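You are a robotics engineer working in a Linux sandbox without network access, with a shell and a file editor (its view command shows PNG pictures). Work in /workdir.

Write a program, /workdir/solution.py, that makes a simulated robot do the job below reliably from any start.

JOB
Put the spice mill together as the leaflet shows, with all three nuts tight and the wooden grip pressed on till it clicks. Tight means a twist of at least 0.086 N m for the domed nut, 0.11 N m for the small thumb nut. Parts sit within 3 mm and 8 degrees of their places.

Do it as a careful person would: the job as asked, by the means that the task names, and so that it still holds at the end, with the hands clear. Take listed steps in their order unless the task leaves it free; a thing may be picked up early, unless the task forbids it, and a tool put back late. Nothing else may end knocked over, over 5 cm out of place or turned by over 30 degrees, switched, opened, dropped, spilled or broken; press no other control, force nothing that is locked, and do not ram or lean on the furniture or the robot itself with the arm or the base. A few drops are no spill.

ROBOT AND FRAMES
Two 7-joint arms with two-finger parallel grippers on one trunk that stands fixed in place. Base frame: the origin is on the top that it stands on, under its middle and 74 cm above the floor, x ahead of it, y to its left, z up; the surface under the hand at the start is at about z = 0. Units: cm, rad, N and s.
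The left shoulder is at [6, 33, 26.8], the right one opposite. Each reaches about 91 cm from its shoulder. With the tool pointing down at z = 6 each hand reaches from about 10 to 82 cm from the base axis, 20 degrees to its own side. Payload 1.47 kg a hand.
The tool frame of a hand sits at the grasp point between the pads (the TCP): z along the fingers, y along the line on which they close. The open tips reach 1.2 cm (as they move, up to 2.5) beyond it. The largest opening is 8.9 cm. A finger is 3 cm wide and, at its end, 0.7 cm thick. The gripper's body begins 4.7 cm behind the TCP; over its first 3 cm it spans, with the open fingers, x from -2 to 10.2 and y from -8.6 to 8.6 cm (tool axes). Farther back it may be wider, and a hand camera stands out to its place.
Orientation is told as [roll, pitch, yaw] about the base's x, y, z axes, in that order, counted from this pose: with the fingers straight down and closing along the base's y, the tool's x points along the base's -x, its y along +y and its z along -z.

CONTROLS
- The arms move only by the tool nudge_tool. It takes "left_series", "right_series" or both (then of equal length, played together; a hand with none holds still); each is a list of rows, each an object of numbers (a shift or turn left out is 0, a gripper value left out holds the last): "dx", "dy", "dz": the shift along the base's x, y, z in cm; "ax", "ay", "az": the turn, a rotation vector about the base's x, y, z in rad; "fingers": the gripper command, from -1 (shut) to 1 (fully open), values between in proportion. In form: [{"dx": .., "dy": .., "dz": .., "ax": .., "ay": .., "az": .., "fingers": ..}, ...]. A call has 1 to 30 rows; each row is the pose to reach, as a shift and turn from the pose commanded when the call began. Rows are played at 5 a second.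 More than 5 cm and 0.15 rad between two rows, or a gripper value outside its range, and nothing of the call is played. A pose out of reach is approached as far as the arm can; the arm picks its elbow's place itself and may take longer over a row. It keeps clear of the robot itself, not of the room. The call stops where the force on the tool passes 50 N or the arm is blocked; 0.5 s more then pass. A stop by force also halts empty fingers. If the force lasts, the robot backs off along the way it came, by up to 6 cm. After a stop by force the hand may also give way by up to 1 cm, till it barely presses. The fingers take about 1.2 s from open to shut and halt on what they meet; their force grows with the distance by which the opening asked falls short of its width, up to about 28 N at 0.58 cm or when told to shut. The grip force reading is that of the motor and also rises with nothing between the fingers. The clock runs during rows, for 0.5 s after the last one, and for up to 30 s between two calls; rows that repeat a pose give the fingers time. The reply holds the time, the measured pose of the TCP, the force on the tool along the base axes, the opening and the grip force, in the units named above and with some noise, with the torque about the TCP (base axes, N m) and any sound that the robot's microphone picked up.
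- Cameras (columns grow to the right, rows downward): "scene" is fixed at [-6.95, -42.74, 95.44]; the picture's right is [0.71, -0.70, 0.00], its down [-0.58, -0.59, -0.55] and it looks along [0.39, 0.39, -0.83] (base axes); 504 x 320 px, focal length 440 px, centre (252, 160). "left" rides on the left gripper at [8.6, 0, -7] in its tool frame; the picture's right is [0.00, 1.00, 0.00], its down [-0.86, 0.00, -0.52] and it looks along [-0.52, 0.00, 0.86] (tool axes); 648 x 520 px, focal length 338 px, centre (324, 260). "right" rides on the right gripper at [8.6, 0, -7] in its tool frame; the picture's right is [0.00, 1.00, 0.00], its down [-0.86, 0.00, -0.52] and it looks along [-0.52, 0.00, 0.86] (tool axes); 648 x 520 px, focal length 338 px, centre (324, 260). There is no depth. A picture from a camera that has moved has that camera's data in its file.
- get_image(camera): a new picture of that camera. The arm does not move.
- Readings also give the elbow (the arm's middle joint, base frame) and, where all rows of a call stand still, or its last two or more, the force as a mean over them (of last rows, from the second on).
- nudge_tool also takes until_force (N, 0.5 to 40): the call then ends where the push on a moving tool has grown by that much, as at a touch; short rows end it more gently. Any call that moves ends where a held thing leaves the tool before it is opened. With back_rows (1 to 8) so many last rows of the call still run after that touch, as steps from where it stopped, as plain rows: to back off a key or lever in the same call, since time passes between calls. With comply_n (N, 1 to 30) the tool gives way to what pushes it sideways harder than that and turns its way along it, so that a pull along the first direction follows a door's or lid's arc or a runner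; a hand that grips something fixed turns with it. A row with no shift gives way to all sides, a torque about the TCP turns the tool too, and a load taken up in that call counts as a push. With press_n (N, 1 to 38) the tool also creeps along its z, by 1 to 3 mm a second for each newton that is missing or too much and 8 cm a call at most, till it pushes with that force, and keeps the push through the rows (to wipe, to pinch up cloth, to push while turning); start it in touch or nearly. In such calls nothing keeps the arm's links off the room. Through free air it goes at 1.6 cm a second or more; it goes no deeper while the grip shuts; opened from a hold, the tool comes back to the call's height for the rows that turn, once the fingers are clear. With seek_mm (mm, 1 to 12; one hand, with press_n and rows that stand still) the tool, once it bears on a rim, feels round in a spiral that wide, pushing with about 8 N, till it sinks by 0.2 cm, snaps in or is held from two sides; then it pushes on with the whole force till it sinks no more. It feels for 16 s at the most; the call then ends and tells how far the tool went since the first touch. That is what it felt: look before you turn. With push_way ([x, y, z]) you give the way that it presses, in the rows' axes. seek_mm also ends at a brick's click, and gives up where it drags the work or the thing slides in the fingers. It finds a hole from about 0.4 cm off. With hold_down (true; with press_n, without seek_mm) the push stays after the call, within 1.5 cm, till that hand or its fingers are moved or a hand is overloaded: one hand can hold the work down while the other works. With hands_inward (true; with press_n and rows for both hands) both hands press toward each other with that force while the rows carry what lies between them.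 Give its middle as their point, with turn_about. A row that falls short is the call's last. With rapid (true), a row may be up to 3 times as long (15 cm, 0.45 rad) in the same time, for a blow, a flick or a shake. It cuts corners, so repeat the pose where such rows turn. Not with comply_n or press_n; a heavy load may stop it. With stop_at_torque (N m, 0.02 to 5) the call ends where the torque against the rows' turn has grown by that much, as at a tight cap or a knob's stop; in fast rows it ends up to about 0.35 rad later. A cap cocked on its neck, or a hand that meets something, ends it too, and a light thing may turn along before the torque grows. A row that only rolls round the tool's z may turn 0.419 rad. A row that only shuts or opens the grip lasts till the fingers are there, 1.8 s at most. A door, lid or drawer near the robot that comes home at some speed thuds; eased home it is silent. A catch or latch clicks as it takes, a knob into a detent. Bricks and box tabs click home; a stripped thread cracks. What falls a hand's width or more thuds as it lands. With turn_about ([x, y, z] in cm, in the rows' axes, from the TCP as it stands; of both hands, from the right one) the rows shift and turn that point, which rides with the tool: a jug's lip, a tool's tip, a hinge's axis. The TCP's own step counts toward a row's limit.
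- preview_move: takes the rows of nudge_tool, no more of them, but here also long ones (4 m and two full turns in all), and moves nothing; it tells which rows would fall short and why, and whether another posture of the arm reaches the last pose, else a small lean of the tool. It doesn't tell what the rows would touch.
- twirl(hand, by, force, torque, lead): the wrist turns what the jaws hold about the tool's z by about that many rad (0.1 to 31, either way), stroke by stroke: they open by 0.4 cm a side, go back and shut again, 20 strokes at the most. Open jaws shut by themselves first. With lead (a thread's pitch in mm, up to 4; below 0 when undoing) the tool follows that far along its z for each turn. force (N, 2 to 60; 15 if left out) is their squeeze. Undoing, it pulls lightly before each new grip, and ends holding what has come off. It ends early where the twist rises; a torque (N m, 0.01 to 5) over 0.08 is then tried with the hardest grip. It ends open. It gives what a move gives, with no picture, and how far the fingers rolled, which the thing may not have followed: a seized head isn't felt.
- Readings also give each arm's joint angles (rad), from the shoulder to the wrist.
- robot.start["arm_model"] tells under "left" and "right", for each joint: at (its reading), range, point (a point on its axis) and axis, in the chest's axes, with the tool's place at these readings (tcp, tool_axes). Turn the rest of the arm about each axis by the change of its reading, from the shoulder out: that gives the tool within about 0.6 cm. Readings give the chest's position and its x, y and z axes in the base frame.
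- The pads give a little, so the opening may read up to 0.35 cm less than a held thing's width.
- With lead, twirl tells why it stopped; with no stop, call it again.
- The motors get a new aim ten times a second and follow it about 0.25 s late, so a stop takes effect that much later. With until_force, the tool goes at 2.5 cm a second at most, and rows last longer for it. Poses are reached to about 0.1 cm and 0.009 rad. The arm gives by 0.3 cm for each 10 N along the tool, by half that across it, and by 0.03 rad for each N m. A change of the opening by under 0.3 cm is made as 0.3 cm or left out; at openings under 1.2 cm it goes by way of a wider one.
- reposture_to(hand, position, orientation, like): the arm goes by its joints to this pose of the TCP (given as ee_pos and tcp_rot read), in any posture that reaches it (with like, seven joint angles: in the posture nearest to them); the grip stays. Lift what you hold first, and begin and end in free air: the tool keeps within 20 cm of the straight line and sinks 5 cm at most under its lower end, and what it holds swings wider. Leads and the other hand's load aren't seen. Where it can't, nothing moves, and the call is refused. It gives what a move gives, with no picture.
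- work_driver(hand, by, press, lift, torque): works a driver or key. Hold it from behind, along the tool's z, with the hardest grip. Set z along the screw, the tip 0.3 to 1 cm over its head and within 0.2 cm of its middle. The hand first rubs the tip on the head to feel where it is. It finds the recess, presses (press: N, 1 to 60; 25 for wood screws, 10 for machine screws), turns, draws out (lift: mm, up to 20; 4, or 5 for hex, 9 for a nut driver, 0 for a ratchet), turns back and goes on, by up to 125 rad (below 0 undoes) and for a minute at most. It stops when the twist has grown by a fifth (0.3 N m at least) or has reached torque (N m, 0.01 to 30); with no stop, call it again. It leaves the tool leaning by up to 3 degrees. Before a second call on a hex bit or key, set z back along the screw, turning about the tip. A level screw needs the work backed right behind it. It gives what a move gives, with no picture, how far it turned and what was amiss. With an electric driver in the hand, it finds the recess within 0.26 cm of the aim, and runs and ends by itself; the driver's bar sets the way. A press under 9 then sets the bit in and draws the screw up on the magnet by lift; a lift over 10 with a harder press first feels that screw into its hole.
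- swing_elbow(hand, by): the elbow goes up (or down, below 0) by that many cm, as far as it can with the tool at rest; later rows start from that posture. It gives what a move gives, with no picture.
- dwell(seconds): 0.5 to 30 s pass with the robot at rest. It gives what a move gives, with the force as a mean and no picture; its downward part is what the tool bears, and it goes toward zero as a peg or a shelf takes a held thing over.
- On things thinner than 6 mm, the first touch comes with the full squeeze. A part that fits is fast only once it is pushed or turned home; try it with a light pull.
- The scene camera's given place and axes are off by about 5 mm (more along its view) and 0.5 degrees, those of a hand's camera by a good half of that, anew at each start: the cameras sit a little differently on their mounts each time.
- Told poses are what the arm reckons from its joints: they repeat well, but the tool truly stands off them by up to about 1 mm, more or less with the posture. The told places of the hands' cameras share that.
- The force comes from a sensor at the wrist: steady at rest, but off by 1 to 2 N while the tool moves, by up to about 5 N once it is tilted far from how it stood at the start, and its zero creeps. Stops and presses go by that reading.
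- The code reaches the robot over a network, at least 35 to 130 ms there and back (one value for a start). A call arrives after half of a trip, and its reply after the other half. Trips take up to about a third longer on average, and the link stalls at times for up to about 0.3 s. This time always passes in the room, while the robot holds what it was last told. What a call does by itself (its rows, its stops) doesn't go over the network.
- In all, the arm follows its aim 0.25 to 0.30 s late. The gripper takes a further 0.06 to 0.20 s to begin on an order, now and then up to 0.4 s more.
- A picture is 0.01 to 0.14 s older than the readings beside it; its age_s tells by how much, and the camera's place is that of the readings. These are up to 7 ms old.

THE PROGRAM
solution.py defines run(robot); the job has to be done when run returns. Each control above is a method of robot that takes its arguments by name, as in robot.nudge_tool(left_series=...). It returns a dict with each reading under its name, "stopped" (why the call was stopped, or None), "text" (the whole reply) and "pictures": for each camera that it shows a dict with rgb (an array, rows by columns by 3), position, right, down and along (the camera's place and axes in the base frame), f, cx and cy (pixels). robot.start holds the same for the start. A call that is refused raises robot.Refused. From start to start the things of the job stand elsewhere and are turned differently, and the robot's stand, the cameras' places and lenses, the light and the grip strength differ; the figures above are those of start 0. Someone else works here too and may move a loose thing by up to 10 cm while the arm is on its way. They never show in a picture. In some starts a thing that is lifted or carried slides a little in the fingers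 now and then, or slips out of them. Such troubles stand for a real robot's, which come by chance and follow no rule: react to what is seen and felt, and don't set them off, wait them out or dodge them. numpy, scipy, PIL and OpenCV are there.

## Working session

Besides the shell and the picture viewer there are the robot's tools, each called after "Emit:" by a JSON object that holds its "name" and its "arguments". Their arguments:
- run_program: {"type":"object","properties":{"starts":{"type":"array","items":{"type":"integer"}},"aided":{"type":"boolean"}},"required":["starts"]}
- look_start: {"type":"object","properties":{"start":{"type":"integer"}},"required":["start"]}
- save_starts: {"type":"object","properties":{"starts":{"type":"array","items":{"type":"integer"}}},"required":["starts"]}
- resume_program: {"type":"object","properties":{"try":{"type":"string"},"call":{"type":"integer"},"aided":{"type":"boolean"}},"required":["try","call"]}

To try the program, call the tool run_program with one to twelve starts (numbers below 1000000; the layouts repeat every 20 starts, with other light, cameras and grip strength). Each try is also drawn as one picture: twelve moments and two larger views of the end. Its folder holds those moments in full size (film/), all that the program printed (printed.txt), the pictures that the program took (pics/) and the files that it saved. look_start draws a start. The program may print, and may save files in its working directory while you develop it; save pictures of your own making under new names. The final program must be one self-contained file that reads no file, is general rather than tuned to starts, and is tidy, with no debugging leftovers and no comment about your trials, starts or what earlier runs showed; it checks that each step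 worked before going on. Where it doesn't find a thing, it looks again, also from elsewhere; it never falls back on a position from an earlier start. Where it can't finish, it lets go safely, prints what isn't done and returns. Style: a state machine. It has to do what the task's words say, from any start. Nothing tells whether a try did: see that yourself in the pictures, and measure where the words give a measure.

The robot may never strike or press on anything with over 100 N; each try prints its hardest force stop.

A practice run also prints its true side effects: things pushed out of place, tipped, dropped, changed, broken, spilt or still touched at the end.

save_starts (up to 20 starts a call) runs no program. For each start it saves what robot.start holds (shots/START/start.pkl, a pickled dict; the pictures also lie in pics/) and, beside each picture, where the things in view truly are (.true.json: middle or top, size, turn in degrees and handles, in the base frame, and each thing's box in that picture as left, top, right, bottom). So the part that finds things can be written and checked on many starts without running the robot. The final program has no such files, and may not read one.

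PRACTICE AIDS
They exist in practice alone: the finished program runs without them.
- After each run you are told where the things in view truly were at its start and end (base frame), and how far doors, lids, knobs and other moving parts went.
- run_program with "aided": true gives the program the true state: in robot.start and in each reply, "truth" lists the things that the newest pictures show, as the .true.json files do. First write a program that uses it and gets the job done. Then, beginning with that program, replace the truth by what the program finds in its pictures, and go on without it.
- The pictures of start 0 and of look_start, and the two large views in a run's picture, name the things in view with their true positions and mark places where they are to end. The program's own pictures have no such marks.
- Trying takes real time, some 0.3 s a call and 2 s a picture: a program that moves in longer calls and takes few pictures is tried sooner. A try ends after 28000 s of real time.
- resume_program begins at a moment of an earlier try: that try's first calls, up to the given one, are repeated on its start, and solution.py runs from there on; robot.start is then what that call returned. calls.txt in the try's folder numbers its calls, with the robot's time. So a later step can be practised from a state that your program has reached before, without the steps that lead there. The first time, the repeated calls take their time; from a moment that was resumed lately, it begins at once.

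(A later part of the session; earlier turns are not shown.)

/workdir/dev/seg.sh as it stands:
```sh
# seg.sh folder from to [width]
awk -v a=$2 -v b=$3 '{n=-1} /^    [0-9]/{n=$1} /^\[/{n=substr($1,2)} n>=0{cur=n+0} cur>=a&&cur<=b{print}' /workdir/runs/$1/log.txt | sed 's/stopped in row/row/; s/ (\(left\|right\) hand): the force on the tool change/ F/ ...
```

Emit:
{"name": "run_program", "arguments": {"starts": [45,47,54,43,49,50,52,53,56,57,58,41], "aided": true}}

```text
start 45: the program ran to its end; ended at 834 s after 373 calls; force stops 0; side effects: spice nut is still touched; picture: runs/031_start45/film.png
truly, at the start (base frame, cm): spice mill box middle [39.8, 2.2, 4.8], turned -91.0 degrees; spice drawer middle [25.6, 20.5, 2.4], turned -90.0 degrees; mill spindle middle [41.5, 19.3, 7.4], turned -90.0 degrees; cone burr middle [42.7, 14.6, 1.5], turned 152.0 degrees; ring burr middle [43.4, 31.7, 1.8], turned -26.0 degrees; red hopper middle [28.0, 32.0, 3.3], turned 0.0 degrees; hopper cover middle [34.2, -30.3, 2.1], turned -147.0 degrees; spacer collar middle [32.8, -21.0, 1.3], turned 51.0 degrees; iron crank middle [47.5, -19.9, 1.6], turned 88.0 degrees; crank washer middle [22.5, -15.0, 2.0], turned -90.0 degrees; small thumb nut middle [9.3, -22.9, 1.0], turned -125.0 degrees; small thumb nut middle [16.9, -33.7, 1.0], turned -145.0 degrees; domed nut middle [28.2, -15.3, 1.9], turned -161.0 degrees; wooden crank grip middle [42.3, -20.6, 2.1], turned -92.0 degrees; spice mill leaflet middle [58.0, 11.0, 13.3], turned -90.0 degrees; crank board middle [32.5, -22.5, 1.3], turned -90.0 degrees
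truly, at the end (base frame, cm): spice mill box middle [39.8, 2.2, 4.8], turned -91.0 degrees; spice drawer middle [37.7, 2.1, 2.8], turned -91.0 degrees; mill spindle middle [39.7, 2.2, 11.5], turned -123.0 degrees; cone burr middle [39.7, 2.2, 8.2], turned 24.0 degrees; ring burr middle [39.8, 2.2, 8.2], turned -92.0 degrees; red hopper middle [39.7, 2.1, 10.5], turned -91.0 degrees; hopper cover middle [34.2, -30.3, 2.1], turned -147.0 degrees; spacer collar middle [32.8, -21.0, 1.3], turned 51.0 degrees; iron crank middle [47.5, -19.9, 1.6], turned 88.0 degrees; crank washer middle [22.5, -15.0, 2.0], turned -90.0 degrees; small thumb nut middle [9.7, -24.3, 2.1], turned -146.0 degrees; small thumb nut middle [16.9, -33.7, 1.0], turned -145.0 degrees; domed nut middle [28.2, -15.3, 1.9], turned -161.0 degrees; wooden crank grip middle [42.3, -20.6, 2.1], turned -92.0 degrees; crank board middle [32.5, -22.5, 1.3], turned -90.0 degrees; burr board middle [32.5, 26.5, 1.9], turned -90.0 degrees
SLIDE_IN: the drawer does not go in
GRASP: the left thumb nut slipped out
CHOOSE: no way to grasp the left thumb nut
GRASP: the right arm fell short
SET_DOWN: the right arm fell short
SET_DOWN: the right arm fell short
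SET_DOWN: the right arm fell short
SET_DOWN: the right arm fell short
SET_DOWN: the right arm fell short
SET_DOWN: the right arm fell short
SET_DOWN: the right arm fell short
SET_DOWN: the right arm fell short
SET_DOWN: the right arm fell short
SET_DOWN: the right arm fell short
SET_DOWN: the right arm fell short
SET_DOWN: the right arm fell short
SET_DOWN: the right arm fell short
SET_DOWN: the right arm fell short
SET_DOWN: the right arm fell short
SET_DOWN: the right arm fell short
SET_DOWN: the right arm fell short
SET_DOWN: the right arm fell short
Not done: left thumb nut, right thumb nut, cover, collar, crank, washer, domed nut, grip.

start 47: the program ran to its end; ended at 1306 s after 655 calls; force stops 0; side effects: none; picture: runs/031_start47/film.png
truly, at the start (base frame, cm): spice mill box middle [35.4, 2.7, 4.8], turned -90.0 degrees; spice drawer middle [33.3, 19.4, 2.4], turned 23.0 degrees; mill spindle middle [41.5, 19.3, 7.4], turned -90.0 degrees; cone burr middle [41.5, 26.5, 1.8], turned -90.0 degrees; ring burr middle [41.5, 33.5, 1.8], turned -90.0 degrees; red hopper middle [28.0, 32.0, 3.3], turned 0.0 degrees; hopper cover middle [33.0, -28.0, 2.1], turned -90.0 degrees; spacer collar middle [47.2, -31.9, 1.0], turned -77.0 degrees; iron crank middle [43.5, -15.8, 2.8], turned 41.0 degrees; crank washer middle [22.5, -15.0, 2.0], turned -90.0 degrees; small thumb nut middle [11.7, -23.1, 1.0], turned -141.0 degrees; small thumb nut middle [26.7, -38.7, 1.0], turned -79.0 degrees; domed nut middle [24.7, -20.7, 1.9], turned -55.0 degrees; wooden crank grip middle [42.5, -27.0, 2.1], turned 112.0 degrees; spice mill leaflet middle [58.0, 11.0, 13.3], turned -90.0 degrees; crank board middle [32.5, -22.5, 1.3], turned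 -90.0 degrees
truly, at the end (base frame, cm): spice mill box middle [35.3, 2.7, 4.8], turned -90.0 degrees; spice drawer middle [33.2, 2.7, 2.8], turned -90.0 degrees; mill spindle middle [35.2, 2.7, 11.5], turned 101.0 degrees; cone burr middle [35.2, 2.7, 8.2], turned 125.0 degrees; ring burr middle [35.2, 2.7, 8.2], turned -88.0 degrees; red hopper middle [35.2, 2.7, 10.5], turned -90.0 degrees; hopper cover middle [33.0, -28.0, 2.1], turned -90.0 degrees; spacer collar middle [47.2, -31.9, 1.0], turned -77.0 degrees; iron crank middle [43.5, -15.8, 2.8], turned 41.0 degrees; crank washer middle [22.5, -15.0, 2.0], turned -90.0 degrees; small thumb nut middle [35.2, -4.1, 9.5], turned -56.0 degrees; small thumb nut middle [35.2, 9.5, 9.5], turned -68.0 degrees; domed nut middle [24.7, -20.7, 1.9], turned -55.0 degrees; wooden crank grip middle [42.5, -27.0, 2.1], turned 112.0 degrees; burr board middle [32.5, 26.5, 1.9], turned -90.0 degrees
CARRY: the cone slipped out
GRASP: the cone slipped out
SCREW: the fingers did not get round the right thumb nut
SCREW: the fingers did not get round the right thumb nut
SCREW: the fingers did not get round the right thumb nut
SCREW: the fingers did not get round the right thumb nut
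SCREW: the fingers did not get round the right thumb nut
Not done: right thumb nut, cover, collar, crank, washer, domed nut, grip.

start 54: the program ran to its end; ended at 1611 s after 810 calls; force stops 0; side effects: none; picture: runs/031_start54/film.png
truly, at the start (base frame, cm): spice mill box middle [36.0, 2.7, 4.8], turned -86.0 degrees; spice drawer middle [25.6, 20.5, 2.4], turned -90.0 degrees; mill spindle middle [41.5, 19.3, 7.4], turned -90.0 degrees; cone burr middle [36.4, 18.2, 1.8], turned 45.0 degrees; ring burr middle [41.5, 33.5, 1.8], turned -90.0 degrees; red hopper middle [28.0, 32.0, 3.3], turned 0.0 degrees; hopper cover middle [33.0, -28.0, 2.1], turned -90.0 degrees; spacer collar middle [33.8, -11.0, 1.1], turned -74.0 degrees; iron crank middle [40.6, -19.5, 2.0], turned -25.0 degrees; crank washer middle [22.5, -15.0, 2.0], turned -90.0 degrees; small thumb nut middle [17.8, -38.4, 1.0], turned 73.0 degrees; domed nut middle [31.7, -20.8, 1.9], turned -138.0 degrees; wooden crank grip middle [39.1, -37.5, 1.3], turned -104.0 degrees; crank board middle [32.5, -22.5, 1.3], turned -90.0 degrees; spice mill leaflet middle [58.1, 11.5, 13.3], turned -90.0 degrees; burr board middle [32.5, 26.5, 1.9], turned -90.0 degrees
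truly, at the end (base frame, cm): spice mill box middle [36.0, 2.7, 4.8], turned -86.0 degrees; spice drawer middle [33.9, 2.5, 2.8], turned -87.0 degrees; ring burr middle [35.9, 2.7, 8.2], turned -88.0 degrees; red hopper middle [36.0, 2.6, 10.5], turned 93.0 degrees; hopper cover middle [36.0, 2.5, 13.7], turned -43.0 degrees; spacer collar middle [36.0, 2.5, 15.5], turned 23.0 degrees; iron crank middle [36.5, -1.8, 17.1], turned -84.0 degrees; crank washer middle [36.0, 2.4, 17.2], turned -103.0 degrees; small thumb nut middle [35.5, 9.5, 9.5], turned 86.0 degrees; small thumb nut middle [36.3, -4.1, 9.5], turned 101.0 degrees; domed nut middle [36.0, 2.4, 18.5], turned -41.0 degrees; wooden crank grip middle [36.9, -6.1, 18.2], turned -97.0 degrees; burr board middle [32.5, 26.5, 1.9], turned -90.0 degrees
The spice mill is put together.

start 43: the program ran to its end; ended at 1547 s after 776 calls; force stops 0; side effects: none; picture: runs/031_start43/film.png
truly, at the start (base frame, cm): spice mill box middle [35.5, 11.9, 4.8], turned -96.0 degrees; spice drawer middle [25.6, 30.5, 2.4], turned -90.0 degrees; mill spindle middle [41.5, 29.3, 7.4], turned -90.0 degrees; cone burr middle [43.1, 33.6, 1.8], turned -166.0 degrees; ring burr middle [41.5, 43.5, 1.8], turned -90.0 degrees; red hopper middle [28.0, 42.0, 3.3], turned 0.0 degrees; hopper cover middle [30.4, -15.2, 2.1], turned -16.0 degrees; spacer collar middle [47.3, -16.4, 1.0], turned -121.0 degrees; iron crank middle [42.6, -8.5, 2.0], turned -18.0 degrees; crank washer middle [22.5, -5.0, 2.0], turned -90.0 degrees; small thumb nut middle [20.9, -15.8, 1.8], turned 130.0 degrees; small thumb nut middle [21.2, -29.8, 1.0], turned -121.0 degrees; domed nut middle [36.4, -0.4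, 1.5], turned 71.0 degrees; wooden crank grip middle [40.2, -25.4, 1.3], turned -152.0 degrees; spice mill leaflet middle [58.0, 21.0, 13.3], turned -90.0 degrees; burr board middle [32.5, 36.5, 1.9], turned -90.0 degrees
truly, at the end (base frame, cm): spice mill box middle [35.5, 11.9, 4.8], turned -96.0 degrees; spice drawer middle [33.4, 12.2, 2.8], turned -96.0 degrees; red hopper middle [35.4, 11.9, 10.5], turned 84.0 degrees; hopper cover middle [35.4, 11.8, 13.7], turned -102.0 degrees; spacer collar middle [35.4, 11.7, 15.5], turned -69.0 degrees; iron crank middle [35.1, 7.5, 17.1], turned -95.0 degrees; small thumb nut middle [36.0, 18.7, 9.5], turned -46.0 degrees; small thumb nut middle [34.7, 5.2, 9.5], turned -13.0 degrees; domed nut middle [35.4, 11.7, 18.5], turned -129.0 degrees; wooden crank grip middle [34.7, 3.2, 18.2], turned -169.0 degrees; burr board middle [32.5, 36.5, 1.9], turned -90.0 degrees
The spice mill is put together.

start 49: the program ran to its end; ended at 2529 s after 1228 calls; force stops 0; side effects: none; picture: runs/031_start49/film.png
truly, at the start (base frame, cm): spice mill box middle [36.6, -5.0, 4.8], turned -86.0 degrees; spice drawer middle [25.6, 15.5, 2.4], turned -90.0 degrees; mill spindle middle [41.5, 14.3, 7.4], turned -90.0 degrees; cone burr middle [38.0, 13.3, 1.8], turned -7.0 degrees; ring burr middle [45.0, 32.6, 1.7], turned 7.0 degrees; red hopper middle [35.5, 30.6, 3.3], turned -88.0 degrees; hopper cover middle [31.9, -27.9, 2.1], turned -4.0 degrees; spacer collar middle [37.0, -17.5, 1.3], turned -68.0 degrees; iron crank middle [44.2, -40.2, 1.8], turned -109.0 degrees; crank washer middle [22.5, -20.0, 2.0], turned -90.0 degrees; small thumb nut middle [16.6, -26.1, 1.0], turned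 147.0 degrees; small thumb nut middle [22.5, -43.9, 1.0], turned -4.0 degrees; domed nut middle [43.4, -30.3, 1.9], turned -70.0 degrees; wooden crank grip middle [37.2, -40.8, 1.3], turned -39.0 degrees; crank board middle [32.5, -27.5, 1.3], turned -90.0 degrees; spice mill leaflet middle [58.5, 5.0, 13.3], turned -90.0 degrees
truly, at the end (base frame, cm): spice mill box middle [36.5, -5.0, 4.8], turned -87.0 degrees; spice drawer middle [34.4, -5.2, 2.8], turned -87.0 degrees; ring burr middle [36.4, -5.0, 8.2], turned 93.0 degrees; red hopper middle [36.5, -5.0, 10.5], turned -87.0 degrees; hopper cover middle [36.5, -5.1, 13.7], turned 22.0 degrees; spacer collar middle [36.4, -5.1, 15.5], turned 93.0 degrees; iron crank middle [36.8, -9.4, 17.1], turned -86.0 degrees; crank washer middle [36.5, -5.2, 17.2], turned -101.0 degrees; small thumb nut middle [36.8, -11.8, 9.5], turned -99.0 degrees; small thumb nut middle [36.0, 1.8, 9.5], turned 103.0 degrees; domed nut middle [36.5, -5.2, 18.4], turned -95.0 degrees; wooden crank grip middle [37.1, -13.7, 18.2], turned -36.0 degrees; crank board middle [32.5, -27.5, 1.3], turned -90.0 degrees
The spice mill is put together.

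start 50: the program ran to its end; ended at 2253 s after 1100 calls; force stops 0; side effects: none; picture: runs/031_start50/film.png
truly, at the start (base frame, cm): spice mill box middle [31.0, 2.6, 4.8], turned -85.0 degrees; spice drawer middle [20.6, 20.5, 2.4], turned -90.0 degrees; mill spindle middle [36.5, 19.3, 7.4], turned -90.0 degrees; cone burr middle [39.4, 23.6, 1.8], turned 146.0 degrees; ring burr middle [36.5, 33.5, 1.8], turned -90.0 degrees; red hopper middle [23.0, 32.0, 3.3], turned 0.0 degrees; hopper cover middle [27.2, -24.6, 2.1], turned 11.0 degrees; spacer collar middle [31.0, -11.7, 1.3], turned 26.0 degrees; iron crank middle [38.7, -16.8, 2.8], turned -5.0 degrees; crank washer middle [17.5, -15.0, 2.0], turned -90.0 degrees; small thumb nut middle [16.0, -22.4, 1.8], turned -137.0 degrees; small thumb nut middle [20.2, -37.8, 1.0], turned -23.0 degrees; domed nut middle [42.8, -28.1, 1.5], turned 72.0 degrees; wooden crank grip middle [39.0, -8.0, 1.3], turned 35.0 degrees; spice mill leaflet middle [53.0, 11.0, 13.3], turned -90.0 degrees; crank board middle [27.5, -22.5, 1.3], turned -90.0 degrees
truly, at the end (base frame, cm): spice mill box middle [31.1, 2.7, 4.8], turned -85.0 degrees; spice drawer middle [29.0, 2.5, 2.8], turned -85.0 degrees; ring burr middle [31.0, 2.6, 8.2], turned -86.0 degrees; red hopper middle [31.0, 2.6, 10.5], turned 95.0 degrees; hopper cover middle [31.0, 2.6, 13.7], turned 53.0 degrees; spacer collar middle [31.0, 2.5, 15.5], turned 160.0 degrees; iron crank middle [31.4, -1.7, 17.2], turned -84.0 degrees; crank washer middle [31.0, 2.5, 17.2], turned 146.0 degrees; small thumb nut middle [30.4, 9.4, 9.5], turned -171.0 degrees; small thumb nut middle [31.5, -4.1, 9.5], turned -18.0 degrees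; domed nut middle [31.0, 2.4, 18.5], turned 81.0 degrees; wooden crank grip middle [31.9, -6.0, 18.2], turned 44.0 degrees; burr board middle [27.4, 26.5, 1.9], turned -90.0 degrees
SLIDE_IN: the drawer does not go in
SLIDE_IN: the drawer does not go in
START_THREAD: the domed nut did not find its thread
The spice mill is put together.

start 52: the program ran to its end; ended at 548 s after 260 calls; force stops 0; side effects: spice drawer is still touched; picture: runs/031_start52/film.png
truly, at the start (base frame, cm): spice mill box middle [30.5, 7.0, 4.8], turned 65.0 degrees; spice drawer middle [20.6, 25.5, 2.4], turned -90.0 degrees; mill spindle middle [36.5, 24.3, 7.4], turned -90.0 degrees; cone burr middle [35.9, 28.3, 1.8], turned 138.0 degrees; ring burr middle [36.5, 38.5, 1.8], turned -90.0 degrees; red hopper middle [23.0, 37.0, 3.3], turned 0.0 degrees; hopper cover middle [28.1, -26.8, 2.1], turned 105.0 degrees; spacer collar middle [27.4, -17.2, 1.3], turned -161.0 degrees; iron crank middle [42.6, -17.3, 1.8], turned -69.0 degrees; crank washer middle [17.5, -10.0, 2.0], turned -90.0 degrees; small thumb nut middle [5.0, -20.3, 1.0], turned -44.0 degrees; domed nut middle [32.1, -11.3, 1.9], turned 159.0 degrees; wooden crank grip middle [36.1, -29.5, 1.7], turned -117.0 degrees; spice mill leaflet middle [53.0, 16.0, 13.3], turned -90.0 degrees; crank board middle [27.5, -17.5, 1.3], turned -90.0 degrees; burr board middle [27.5, 31.5, 1.9], turned -90.0 degrees
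truly, at the end (base frame, cm): spice mill box middle [30.7, 7.0, 4.8], turned -80.0 degrees; spice drawer middle [22.0, 58.0, 29.9], turned -33.0 degrees; mill spindle middle [36.5, 24.3, 7.4], turned -90.0 degrees; cone burr middle [35.9, 28.3, 1.8], turned 138.0 degrees; ring burr middle [36.5, 38.5, 1.8], turned -90.0 degrees; red hopper middle [23.0, 37.0, 3.3], turned 0.0 degrees; hopper cover middle [28.1, -26.8, 2.1], turned 105.0 degrees; spacer collar middle [27.4, -17.2, 1.3], turned -161.0 degrees; iron crank middle [42.6, -17.3, 1.8], turned -69.0 degrees; crank washer middle [17.5, -10.0, 2.0], turned -90.0 degrees; small thumb nut middle [5.0, -20.3, 1.0], turned -44.0 degrees; small thumb nut middle [15.1, -27.2, 1.8], turned -90.0 degrees; domed nut middle [32.1, -11.3, 1.9], turned 159.0 degrees; wooden crank grip middle [36.1, -29.5, 1.7], turned -117.0 degrees; burr board middle [27.5, 31.5, 1.9], turned -90.0 degrees
GAUGE: the drawer did not touch the box
GAUGE: the drawer did not touch the box
GAUGE: the drawer did not touch the box
GAUGE: the drawer did not touch the box
GAUGE: the drawer did not touch the box
GAUGE: the drawer did not touch the box
GAUGE: the drawer did not touch the box
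GAUGE: the drawer did not touch the box
GAUGE: the drawer did not touch the box
GAUGE: the drawer did not touch the box
GAUGE: the drawer did not touch the box
GAUGE: the drawer did not touch the box
GAUGE: the drawer did not touch the box
GAUGE: the drawer did not touch the box
Not done: drawer, spindle, cone, ring, hopper, left thumb nut, right thumb nut, cover, collar, crank, washer, domed nut, grip.

start 53: the program ran to its end; ended at 1676 s after 820 calls; force stops 0; side effects: none; picture: runs/031_start53/film.png
truly, at the start (base frame, cm): spice mill box middle [34.7, 2.3, 4.8], turned -175.0 degrees; spice drawer middle [25.6, 20.5, 2.4], turned -90.0 degrees; mill spindle middle [41.5, 19.3, 7.4], turned -90.0 degrees; cone burr middle [37.3, 16.0, 1.8], turned 125.0 degrees; ring burr middle [42.1, 31.6, 1.8], turned 12.0 degrees; red hopper middle [28.0, 32.0, 3.3], turned 0.0 degrees; hopper cover middle [36.2, -22.4, 2.1], turned 2.0 degrees; spacer collar middle [30.3, -10.9, 1.0], turned 43.0 degrees; iron crank middle [43.7, -13.8, 2.0], turned 14.0 degrees; crank washer middle [22.5, -15.0, 2.0], turned -90.0 degrees; small thumb nut middle [24.3, -37.4, 1.0], turned -122.0 degrees; domed nut middle [27.6, -24.3, 1.9], turned 159.0 degrees; wooden crank grip middle [35.3, -30.8, 2.1], turned -140.0 degrees; spice mill leaflet middle [58.2, 12.5, 13.3], turned -89.0 degrees; crank board middle [32.5, -22.5, 1.3], turned -90.0 degrees; burr board middle [32.5, 26.5, 1.9], turned -90.0 degrees
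truly, at the end (base frame, cm): spice mill box middle [34.9, 1.9, 4.8], turned -81.0 degrees; spice drawer middle [32.8, 1.6, 2.8], turned -81.0 degrees; ring burr middle [34.8, 1.9, 8.2], turned -81.0 degrees; red hopper middle [34.8, 1.9, 10.5], turned -81.0 degrees; hopper cover middle [34.8, 1.9, 13.7], turned 4.0 degrees; spacer collar middle [34.8, 1.8, 15.5], turned 177.0 degrees; iron crank middle [35.6, -2.3, 17.2], turned -79.0 degrees; crank washer middle [34.8, 1.8, 17.2], turned 175.0 degrees; small thumb nut middle [35.9, -4.8, 9.5], turned 61.0 degrees; small thumb nut middle [33.7, 8.6, 9.5], turned -72.0 degrees; domed nut middle [34.8, 1.8, 18.5], turned -25.0 degrees; wooden crank grip middle [36.5, -6.5, 18.3], turned 113.0 degrees; burr board middle [32.5, 26.5, 1.9], turned -90.0 degrees
PRESS_ON: the right hand was stopped: stopped in row 4 (right hand): the held thing left the tool; the commanded pose is now the measured one
The spice mill is put together.

start 56: the program ran to its end; ended at 2044 s after 1019 calls; force stops 0; side effects: none; picture: runs/031_start56/film.png
truly, at the start (base frame, cm): spice mill box middle [32.0, 7.0, 4.8], turned -88.0 degrees; spice drawer middle [20.6, 25.5, 2.4], turned -90.0 degrees; mill spindle middle [36.5, 24.3, 7.4], turned -90.0 degrees; cone burr middle [31.6, 26.4, 1.8], turned 17.0 degrees; ring burr middle [37.9, 34.1, 1.8], turned -78.0 degrees; red hopper middle [23.0, 37.0, 3.3], turned 0.0 degrees; hopper cover middle [28.0, -23.0, 2.1], turned -90.0 degrees; spacer collar middle [33.1, -14.4, 1.3], turned 51.0 degrees; iron crank middle [32.7, -5.6, 1.8], turned -169.0 degrees; crank washer middle [17.5, -10.0, 2.0], turned -90.0 degrees; small thumb nut middle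 [20.9, -20.8, 1.8], turned -120.0 degrees; domed nut middle [23.1, -14.5, 1.9], turned -64.0 degrees; wooden crank grip middle [40.0, -28.0, 2.1], turned -121.0 degrees; spice mill leaflet middle [53.0, 16.0, 13.3], turned -89.0 degrees; crank board middle [27.5, -17.5, 1.3], turned -90.0 degrees; burr board middle [27.5, 31.5, 1.9], turned -90.0 degrees
truly, at the end (base frame, cm): spice mill box middle [31.9, 6.9, 4.8], turned -88.0 degrees; spice drawer middle [29.8, 6.9, 2.8], turned -88.0 degrees; red hopper middle [31.9, 6.9, 10.5], turned -89.0 degrees; hopper cover middle [31.9, 6.8, 13.7], turned -56.0 degrees; spacer collar middle [31.9, 6.8, 15.5], turned -98.0 degrees; iron crank middle [32.4, 2.6, 17.2], turned -84.0 degrees; crank washer middle [31.9, 6.8, 17.2], turned 9.0 degrees; small thumb nut middle [32.0, 0.1, 9.5], turned 25.0 degrees; domed nut middle [32.0, 6.7, 18.5], turned -96.0 degrees; wooden crank grip middle [32.8, -1.7, 18.3], turned -37.0 degrees; burr board middle [27.5, 31.5, 1.9], turned -90.0 degrees
INSERT: the grip does not go in
The spice mill is put together.

start 57: the program ran to its end; ended at 1953 s after 985 calls; force stops 0; side effects: none; picture: runs/031_start57/film.png
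truly, at the start (base frame, cm): spice mill box middle [39.1, 0.5, 4.8], turned -83.0 degrees; spice drawer middle [25.6, 20.5, 2.4], turned -90.0 degrees; mill spindle middle [41.5, 19.3, 7.4], turned -90.0 degrees; cone burr middle [41.0, 23.8, 1.8], turned 8.0 degrees; ring burr middle [35.9, 15.6, 1.8], turned 96.0 degrees; red hopper middle [38.7, 35.4, 3.3], turned -171.0 degrees; hopper cover middle [33.1, -23.2, 2.1], turned -17.0 degrees; spacer collar middle [43.0, -34.0, 1.1], turned -176.0 degrees; iron crank middle [41.0, -13.1, 2.0], turned 8.0 degrees; crank washer middle [22.5, -15.0, 2.0], turned -90.0 degrees; small thumb nut middle [7.8, -21.2, 1.0], turned -144.0 degrees; small thumb nut middle [30.9, -32.0, 1.8], turned -159.0 degrees; domed nut middle [22.5, -20.5, 1.9], turned -90.0 degrees; wooden crank grip middle [45.0, -18.6, 2.1], turned -109.0 degrees; crank board middle [32.5, -22.5, 1.3], turned -90.0 degrees; spice mill leaflet middle [58.4, 12.0, 13.3], turned -90.0 degrees
truly, at the end (base frame, cm): spice mill box middle [39.2, 0.8, 4.8], turned -82.0 degrees; spice drawer middle [37.1, 0.4, 2.8], turned -82.0 degrees; red hopper middle [39.1, 0.7, 10.5], turned -82.0 degrees; hopper cover middle [39.1, 0.7, 13.7], turned 21.0 degrees; spacer collar middle [39.1, 0.6, 15.5], turned 135.0 degrees; iron crank middle [39.7, -3.6, 17.2], turned -82.0 degrees; crank washer middle [39.1, 0.6, 17.2], turned 30.0 degrees; small thumb nut middle [40.0, -6.0, 9.5], turned -146.0 degrees; small thumb nut middle [38.1, 7.5, 9.5], turned -48.0 degrees; domed nut middle [39.1, 0.5, 18.5], turned -81.0 degrees; wooden crank grip middle [40.3, -7.9, 18.2], turned 52.0 degrees; burr board middle [32.5, 26.5, 1.9], turned -90.0 degrees
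CARRY: the crank slipped out
The spice mill is put together.

start 58: the program ran to its end; ended at 1674 s after 840 calls; force stops 0; side effects: none; picture: runs/031_start58/film.png
truly, at the start (base frame, cm): spice mill box middle [37.0, -18.2, 4.8], turned -91.0 degrees; spice drawer middle [25.6, 0.5, 2.4], turned -90.0 degrees; mill spindle middle [41.5, -0.7, 7.4], turned -90.0 degrees; cone burr middle [34.3, -5.3, 1.5], turned 91.0 degrees; ring burr middle [41.4, 15.9, 1.8], turned 68.0 degrees; red hopper middle [28.0, 12.0, 3.3], turned 0.0 degrees; hopper cover middle [27.7, -45.4, 2.1], turned 149.0 degrees; spacer collar middle [46.9, -53.2, 1.0], turned -149.0 degrees; iron crank middle [33.2, -31.8, 2.0], turned 166.0 degrees; crank washer middle [22.5, -35.0, 2.0], turned -90.0 degrees; small thumb nut middle [11.9, -44.6, 1.0], turned 56.0 degrees; small thumb nut middle [7.8, -54.3, 1.0], turned 122.0 degrees; domed nut middle [41.9, -51.4, 1.9], turned 49.0 degrees; wooden crank grip middle [37.9, -39.4, 2.1], turned 82.0 degrees; spice mill leaflet middle [58.0, -9.0, 13.3], turned -90.0 degrees; burr board middle [32.5, 6.5, 1.9], turned -90.0 degrees
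truly, at the end (base frame, cm): spice mill box middle [36.9, -18.2, 4.8], turned -92.0 degrees; spice drawer middle [34.8, -18.1, 2.8], turned -92.0 degrees; ring burr middle [36.8, -18.2, 8.2], turned -92.0 degrees; red hopper middle [36.8, -18.2, 10.5], turned 89.0 degrees; hopper cover middle [36.8, -18.3, 13.7], turned -152.0 degrees; spacer collar middle [36.8, -18.3, 15.5], turned 20.0 degrees; iron crank middle [36.8, -22.6, 17.2], turned -90.0 degrees; crank washer middle [36.8, -18.3, 17.2], turned -36.0 degrees; small thumb nut middle [37.0, -11.4, 9.5], turned 160.0 degrees; small thumb nut middle [36.6, -25.0, 9.5], turned 111.0 degrees; domed nut middle [36.8, -18.4, 18.5], turned 31.0 degrees; wooden crank grip middle [36.8, -26.9, 18.3], turned -83.0 degrees; crank board middle [32.5, -42.5, 1.3], turned -90.0 degrees
CARRY: the grip slipped out
The spice mill is put together.

start 41: the program ran to its end; ended at 1554 s after 804 calls; force stops 0; side effects: none; picture: runs/031_start41/film.png
truly, at the start (base frame, cm): spice mill box middle [38.3, 11.4, 4.8], turned -100.0 degrees; spice drawer middle [25.6, 30.5, 2.4], turned -90.0 degrees; mill spindle middle [41.5, 29.3, 7.4], turned -90.0 degrees; cone burr middle [45.3, 33.0, 1.8], turned -178.0 degrees; ring burr middle [42.5, 46.2, 1.8], turned 88.0 degrees; red hopper middle [28.0, 42.0, 3.3], turned 0.0 degrees; hopper cover middle [35.4, -13.8, 2.1], turned -176.0 degrees; spacer collar middle [33.0, -2.3, 1.3], turned 93.0 degrees; iron crank middle [46.3, -4.0, 2.1], turned -170.0 degrees; crank washer middle [22.5, -5.0, 2.0], turned -90.0 degrees; small thumb nut middle [25.6, -14.8, 1.8], turned 22.0 degrees; small thumb nut middle [8.1, -20.8, 1.0], turned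 69.0 degrees; domed nut middle [37.5, -24.7, 1.5], turned 10.0 degrees; wooden crank grip middle [45.4, -17.1, 2.1], turned -20.0 degrees; spice mill leaflet middle [58.0, 21.0, 13.3], turned -90.0 degrees; crank board middle [32.5, -12.5, 1.3], turned -90.0 degrees
truly, at the end (base frame, cm): spice mill box middle [38.3, 11.3, 4.8], turned -99.0 degrees; spice drawer middle [36.2, 11.7, 2.8], turned -100.0 degrees; red hopper middle [38.3, 11.4, 10.5], turned -99.0 degrees; hopper cover middle [38.3, 11.3, 13.7], turned 20.0 degrees; spacer collar middle [38.3, 11.2, 15.5], turned -114.0 degrees; iron crank middle [37.9, 7.1, 17.2], turned -97.0 degrees; small thumb nut middle [39.3, 18.1, 9.5], turned 168.0 degrees; small thumb nut middle [37.1, 4.7, 9.5], turned 64.0 degrees; domed nut middle [38.4, 11.2, 18.5], turned 111.0 degrees; wooden crank grip middle [37.4, 2.8, 18.3], turned 32.0 degrees; burr board middle [32.5, 36.5, 1.9], turned -90.0 degrees
The spice mill is put together.
```

```bash
cd /workdir; bash dev/seg.sh 031_start52 60 150 170 | grep -v "^.*reposture" | head -70
```

```text
  => CHOOSE cpu 1.4 drawer at [20.55 25.52  2.4 ] tilt 0 yaw 0 | err [-0.05  0.02 -0.  ] tilt 0 yaw 0
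[63 126s] CHOOSE drawer
  => GRASP cpu 6.3 left seat False cost 3.0 x -2.4 lean -0.59 aside 0 depth 0.6 open 7.3 drop 0.00
[63 126s] GRASP drawer
64 l 3  p 28.17,31.31,16.01 r 0.00,-0.48,-2.44 w 0.48 F -1.2,0.3,0.6 Tz 0.080
66 l 5  p 19.00,25.50,9.26 r 0.00,-0.59,-3.14 w 0.48 F -1.1,-0.2,0.6 Tz 0.000
67 l 2  p 18.99,25.50,9.25 r 0.00,-0.59,-3.14 w 7.36 F -1.2,-0.1,0.5 Tz 0.010
69 l 3  p 19.09,25.56,9.35 r 0.00,-0.59,-3.14 w 7.36 F -1.1,-0.2,0.4 Tz 0.000
70 l 22 uf=4 p 19.05,25.54,3.95 r 0.00,-0.59,-3.14 w 7.36 F -1.0,0.0,0.8 Tz 0.020
71 l 2  p 19.05,25.55,3.96 r -0.00,-0.59,-3.14 w 5.60 F -0.9,0.2,1.1 Tz -0.010
72 l 11 uf=12 p 19.04,25.55,7.49 r -0.00,-0.59,-3.14 w 5.60 F -0.8,-0.1,-0.2 Tz 0.000
  => SET_DOWN cpu 0.1 drawer at [20.53 25.56  5.92] tilt 0 yaw 0 | err [-0.07  0.06  3.52] tilt 0 yaw 0
[72 151s] SET_DOWN drawer
73 l 6  p 19.08,25.56,16.02 r -0.00,-0.59,-3.14 w 5.60 F -1.1,0.1,-0.3 Tz 0.020
75 l 5  p 24.93,23.97,8.96 r 0.00,-0.59,-2.36 w 5.60 F -1.5,0.2,0.7 Tz 0.100
76 l 30 uf=2.5 p 24.94,23.94,3.98 r 0.00,-0.59,-2.36 w 5.60 F -1.2,0.6,1.4 Tz 0.100 STOP row 27 Fd
77 l 2  p 24.94,23.94,3.98 r 0.00,-0.59,-2.36 w 6.85 F -1.2,0.3,1.0 Tz 0.100
78 l 5  p 24.95,23.96,8.96 r 0.00,-0.59,-2.36 w 6.85 F -1.2,0.3,1.0 Tz 0.090
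  => FIND cpu 0.0 drawer at [26.  25.   2.4] tilt 0 yaw 45 | err [ 5.4 -0.5  0. ] tilt 0 yaw 0
[78 164s] FIND drawer
79 l 8  p 24.95,23.94,22.03 r 0.00,-0.59,-2.36 w 6.85 F -1.4,0.4,0.7 Tz 0.110
81 l 5  p 32.18,27.60,16.64 r -0.00,-0.28,-2.79 w 6.85 F -0.8,0.2,0.5 Tz 0.030
82 l 2  p 32.20,27.60,16.65 r -0.00,-0.28,-2.79 w 0.60 F -0.8,0.3,0.6 Tz 0.040
  => CHOOSE cpu 1.2 drawer at [26.   25.05  2.4 ] tilt 0 yaw 45 | err [-0.1   0.05 -0.  ] tilt 0 yaw 45
[85 174s] CHOOSE drawer
  => GRASP cpu 0.9 left seat True cost 1.6 x -2.4 lean -0.20 aside 0.4 depth 0.6 open 7.3 drop 0.00
[85 174s] GRASP drawer
87 l 5  p 24.24,23.27,9.69 r -0.01,-0.20,-2.37 w 0.60 F -1.0,0.4,0.8 Tz 0.040
88 l 2  p 24.24,23.27,9.68 r -0.01,-0.20,-2.37 w 7.32 F -1.0,0.4,0.9 Tz 0.030
90 l 3  p 24.28,23.33,9.70 r 0.01,-0.20,-2.36 w 7.32 F -1.0,0.3,0.6 Tz 0.030
91 l 22 uf=4 p 24.27,23.31,4.27 r 0.00,-0.20,-2.36 w 7.32 F -1.0,0.1,0.8 Tz 0.030
92 l 2  p 24.26,23.31,4.26 r 0.01,-0.20,-2.36 w 5.60 F -0.8,0.1,0.8 Tz 0.040
93 l 11 uf=12 p 24.27,23.30,7.73 r 0.01,-0.20,-2.36 w 5.60 F -0.8,0.2,-0.1 Tz 0.030
  => CARRY cpu 0.1 drawer at [26.06 25.06  5.86] tilt 0 yaw 45 | err [-0.04  0.06  3.46] tilt 0 yaw 45
[93 192s] CARRY drawer
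94 l 6  p 24.26,23.32,16.07 r 0.01,-0.20,-2.36 w 5.60 F -1.0,-0.1,0.1 Tz 0.030
96 l 3  p 15.78,4.53,15.01 r -0.00,-0.20,-2.96 w 5.60 F -0.9,0.1,0.1 Tz 0.020
97 r 2  p 20.03,-55.03,32.00 r -0.00,0.00,2.15 w 0.00 F 0.2,0.0,-0.2 Tz -0.020
  => GAUGE cpu 1.3 drawer at [18.28  4.98 13.12] tilt 0 yaw 10 | err [ 0.18 -0.02  1.92] tilt 1 yaw 10
[101 203s] GAUGE drawer
102 l 5  p 18.09,4.88,14.98 r -0.00,-0.20,-2.97 w 5.60 F -0.5,0.0,0.3 Tz 0.010
103 l 30 uf=2.5 p 18.12,4.75,11.45 r 0.00,-0.20,-2.97 w 5.60 F -1.4,-0.1,1.4 Tz -0.010
104 l 18 uf=2.5 p 18.12,4.93,9.36 r 0.00,-0.20,-2.97 w 5.60 F -0.9,-0.1,1.3 Tz 0.010
  => TROUBLE the drawer did not touch the box cpu 0.0 drawer at [20.62  5.35  7.46] tilt 0 yaw 10 | err [ 2.52  0.35 -3.74] tilt 1 yaw 10
[104 216s] RECOVER drawer
  => CARRY cpu 0.1 drawer at [20.62  5.35  7.46] tilt 0 yaw 10 | err [ 2.52  0.35 -3.74] tilt 1 yaw 10
[104 216s] CARRY drawer
107 l 5  p 18.13,4.92,16.01 r -0.00,-0.20,-2.97 w 5.60 F -0.7,0.0,0.2 Tz 0.010
109 l 3  p 15.93,4.55,15.01 r -0.00,-0.20,-2.96 w 5.60 F -0.8,0.1,0.2 Tz 0.020
110 r 2  p 19.97,-54.98,31.99 r 0.00,0.00,2.15 w 0.00 F 0.1,-0.2,-0.3 Tz -0.010
  => GAUGE cpu 1.8 drawer at [18.43  5.04 13.16] tilt 0 yaw 10 | err [-0.57 -0.06  0.86] tilt 36 yaw 10
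[113 228s] GAUGE drawer
114 l 5  p 18.04,4.72,15.02 r -0.00,-0.20,-2.97 w 5.60 F -0.9,0.1,0.1 Tz 0.010
115 l 30 uf=2.5 p 18.04,4.79,11.44 r -0.00,-0.20,-2.97 w 5.60 F -0.7,-0.1,0.1 Tz 0.010
116 l 18 uf=2.5 p 18.11,4.80,9.29 r 0.00,-0.20,-2.97 w 5.60 F -1.4,-0.6,1.1 Tz -0.040
  => TROUBLE the drawer did not touch the box cpu 0.0 drawer at [20.61  5.27  7.42] tilt 0 yaw 10 | err [ 1.61  0.17 -4.88] tilt 36 yaw 10
[116 241s] RECOVER drawer
  => CARRY cpu 0.2 drawer at [20.61  5.27  7.42] tilt 0 yaw 10 | err [ 1.61  0.17 -4.88] tilt 36 yaw 10
[116 241s] CARRY drawer
118 l 5  p 18.11,4.86,16.07 r -0.00,-0.20,-2.97 w 5.60 F -0.8,0.1,0.2 Tz 0.010
120 l 3  p 15.93,4.49,14.98 r -0.00,-0.20,-2.97 w 5.60 F -0.3,0.1,0.2 Tz 0.010
121 r 2  p 20.01,-54.98,31.99 r -0.00,0.00,2.15 w 0.00 F 0.1,0.0,-0.1 Tz -0.010
  => GAUGE cpu 1.8 drawer at [18.43  4.9  13.08] tilt 0 yaw 10 | err [-0.57 -0.1   0.88] tilt 36 yaw 10
[124 252s] GAUGE drawer
125 l 5  p 18.10,4.82,14.94 r -0.00,-0.20,-2.97 w 5.60 F -0.7,0.3,0.0 Tz 0.020
126 l 30 uf=2.5 p 18.06,4.77,11.42 r -0.00,-0.20,-2.97 w 5.60 F -0.8,0.1,0.1 Tz 0.010
127 l 18 uf=2.5 p 18.11,4.76,9.36 r -0.00,-0.20,-2.97 w 5.60 F -0.7,0.2,0.4 Tz 0.020
  => TROUBLE the drawer did not touch the box cpu 0.0 drawer at [20.62  5.16  7.49] tilt 0 yaw 10 | err [ 1.62  0.16 -4.71] tilt 36 yaw 10
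[127 265s] RECOVER drawer
  => CARRY cpu 0.2 drawer at [20.62  5.16  7.49] tilt 0 yaw 10 | err [ 1.62  0.16 -4.71] tilt 36 yaw 10
```

```bash
cd /workdir; for s in 45 47 54 43 49 50 52 53 56 57 58 41; do echo "$s: $(awk '/^\[.*GAUGE/{n=$4} /uf=2.5|until_force=2.5/{l=$0} /^\[.*GAUGE/{p=1} p&&/=> /{print n, $0; p=0}' runs/031_start$s/log.txt | head -4 | sed 's/=> LINE_UP cpu [0-9.]* [a-z]* at//' | cut -c1-110 | tr '\n' ';')"; done; python - <<'EOF'
import pickle,numpy as np
def tape(f):
    h=open(f'runs/{f}/tape.pkl','rb')
    while True:
        try: yield pickle.load(h)
        except EOFError: return
import re
for s in (54,43,49,50,53,56,57,58,41):
    f=f'031_start{s}'; marks={}
    for l in open(f'runs/{f}/log.txt'):
        m=re.match(r'\[(\d+) \d+s\] NEXT_PART (.*)',l)
        if m: marks[m[2].strip()]=int(m[1])
    T=[(n,{t['name']:t for t in r['truth']}) for n,c,a,r in tape(f) if c=='get_image' and r.get('truth')]
    out=[]
    for k in ('hopper','right thumb nut','crank','domed nut','grip'):
        st={}
        for n,t in T:
            if n<=marks[k]: st.update(t)
        b=st['spice mill box']; a=np.radians(b['yaw']+90); R=np.array([[np.cos(a),np.sin(a)],[-np.sin(a),np.cos(a)]])
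        rel=lambda n: (R@(np.array(st[n]['centre'][:2])-b['centre'][:2])).round(1)
        out.append(f"{k[:5]} h{rel('red hopper')}"+(f" n{rel('domed nut')}" if k in('domed nut','grip') else f" c{rel('spacer collar')}" if k=='crank' else ''))
    print(s,' | '.join(out))
EOF
```

```text
45: drawer    [29.59  2.13 10.83] tilt 0 yaw -2 | err [ 2.39 -0.37 -2.37] tilt 0 yaw -2;drawer    [29.56  2.33 10.85] tilt 0 yaw -2 | err [ 2.36  0.03 -2.45] tilt 0 yaw -2;spindle    [38.67  3.28 15.84] tilt 0 yaw -2 | err [-1.03  1.48  1.04] tilt 1 yaw -1;
47: drawer    [24.94  2.77 10.78] tilt 0 yaw -1 | err [ 2.04 -0.03 -2.22] tilt 0 yaw 0;spindle    [34.15  3.86 15.94] tilt 0 yaw 180 | err [-1.15  1.26 -2.16] tilt 1 yaw 177;
54: drawer    [25.74  2.02 10.93] tilt 0 yaw 3 | err [ 2.34 -0.08 -2.27] tilt 0 yaw 4;spindle    [34.83  3.64 15.87] tilt 0 yaw 3 | err [-0.97  1.04 -2.33] tilt 0 yaw 5;
43: drawer    [25.24 13.03 10.91] tilt 0 yaw -5 | err [ 2.34 -0.37 -2.29] tilt 0 yaw -6;spindle    [34.43 13.26 15.95] tilt 0 yaw 174 | err [-0.97  1.16 -2.25] tilt 0 yaw 174;
49: drawer    [26.32 -5.64 10.78] tilt 0 yaw 4 | err [ 2.22 -0.04 -2.32] tilt 0 yaw 4;spindle    [35.36 -3.97 15.94] tilt 0 yaw 93 | err [-1.14  1.03 -2.16] tilt 0 yaw 90;
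50: drawer    [20.68  1.62 10.77] tilt 0 yaw 5 | err [ 1.98  0.02 -2.33] tilt 0 yaw 5;drawer    [20.75  1.62 10.97] tilt 0 yaw 5 | err [ 1.95 -0.08 -2.23] tilt 1 yaw 6;drawer    [20.73  1.63 10.87] tilt 0 yaw 5 | err [ 1.93  0.03 -2.23] tilt 1 yaw 6;spindle    [29.75  3.49 15.91] tilt 0 yaw 95 | err [-1.25  0.89 -2.29] tilt 0 yaw 100;
52: drawer   => TROUBLE the drawer did not touch the box cpu 0.0 drawer at [20.62  5.35  7.46] tilt 0 yaw 10 | err;drawer   => TROUBLE the drawer did not touch the box cpu 0.0 drawer at [20.61  5.27  7.42] tilt 0 yaw 10 | err;drawer   => TROUBLE the drawer did not touch the box cpu 0.0 drawer at [20.62  5.16  7.49] tilt 0 yaw 10 | err;drawer   => TROUBLE the drawer did not touch the box cpu 0.0 drawer at [20.66  5.31  7.47] tilt 0 yaw 10 | err;
53: drawer    [24.7   0.42 10.92] tilt 1 yaw 9 | err [ 2.2   0.42 -2.28] tilt 0 yaw 9;spindle    [33.47  2.77 15.81] tilt 0 yaw 9 | err [-1.33  0.87 -2.49] tilt 0 yaw 16;
56: drawer    [21.77  6.72 10.96] tilt 0 yaw 2 | err [ 2.27  0.12 -2.14] tilt 0 yaw 2;spindle    [30.85  8.03 15.89] tilt 0 yaw -89 | err [-1.15  0.93 -2.21] tilt 1 yaw 270;
57: drawer    [28.8  -0.83 10.86] tilt 0 yaw 7 | err [ 1.9   0.27 -2.24] tilt 0 yaw 7;spindle    [37.85  1.37 15.9 ] tilt 0 yaw 97 | err [-1.15  0.67 -2.3 ] tilt 0 yaw 104;
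58: drawer    [ 26.55 -17.87  10.9 ] tilt 0 yaw -1 | err [ 2.25 -0.07 -2.2 ] tilt 0 yaw -2;spindle    [ 35.79 -17.    15.83] tilt 0 yaw 179 | err [-1.01  1.3  -2.47] tilt 1 yaw 175;
41: drawer    [27.94 12.96 10.78] tilt 0 yaw -10 | err [ 2.14 -0.54 -2.32] tilt 0 yaw -10;spindle    [37.28 12.6  15.97] tilt 0 yaw -99 | err [-1.02  1.1  -2.33] tilt 1 yaw 257;
54 hoppe h[-0.  -0.1] | right h[-0.  -0.1] | crank h[-0.  -0.1] c[-0.1 -0.1] | domed h[-0.  -0.1] n[-0.  -0.3] | grip h[-0.  -0.1] n[-0.  -0.3]
43 hoppe h[-0.1 -0. ] | right h[-0.1 -0. ] | crank h[-0.1 -0. ] c[-0.1 -0. ] | domed h[-0.1 -0. ] n[-0.1 -0.2] | grip h[-0.1 -0. ] n[-0.1 -0.2]
49 hoppe h[0. 0.] | right h[0. 0.] | crank h[0. 0.] c[-0.1  0. ] | domed h[0. 0.] n[-0.  -0.2] | grip h[0. 0.] n[-0.  -0.2]
50 hoppe h[-0.1 -0.1] | right h[-0.2 -0.1] | crank h[-0.2 -0.1] c[-0.2 -0.1] | domed h[-0.1 -0.1] n[-0.1 -0.2] | grip h[-0.1 -0.1] n[-0.1 -0.3]
53 hoppe h[-0.1  0. ] | right h[-0.1  0. ] | crank h[-0.1  0. ] c[-0.2 -0.1] | domed h[-0.1  0. ] n[-0.1 -0.1] | grip h[-0.1  0. ] n[-0.1 -0.1]
56 hoppe h[0. 0.] | right h[0. 0.] | crank h[0. 0.] c[0. 0.] | domed h[0. 0.] n[ 0.1 -0.2] | grip h[0. 0.] n[ 0.1 -0.2]
57 hoppe h[-0.1  0. ] | right h[-0.1 -0.1] | crank h[-0.1 -0.1] c[-0.1 -0.1] | domed h[-0.1 -0.1] n[-0.1 -0.2] | grip h[-0.1 -0.1] n[-0.1 -0.3]
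58 hoppe h[-0.1 -0. ] | right h[-0.1 -0. ] | crank h[-0.1 -0. ] c[-0.1 -0. ] | domed h[-0.1 -0. ] n[-0.1 -0.1] | grip h[-0.1 -0. ] n[-0.1 -0.2]
41 hoppe h[-0.   0.1] | right h[-0.   0.1] | crank h[-0.   0.1] c[0. 0.] | domed h[-0.   0.1] n[0. 0.] | grip h[-0.   0.1] n[ 0.1 -0.1]
```

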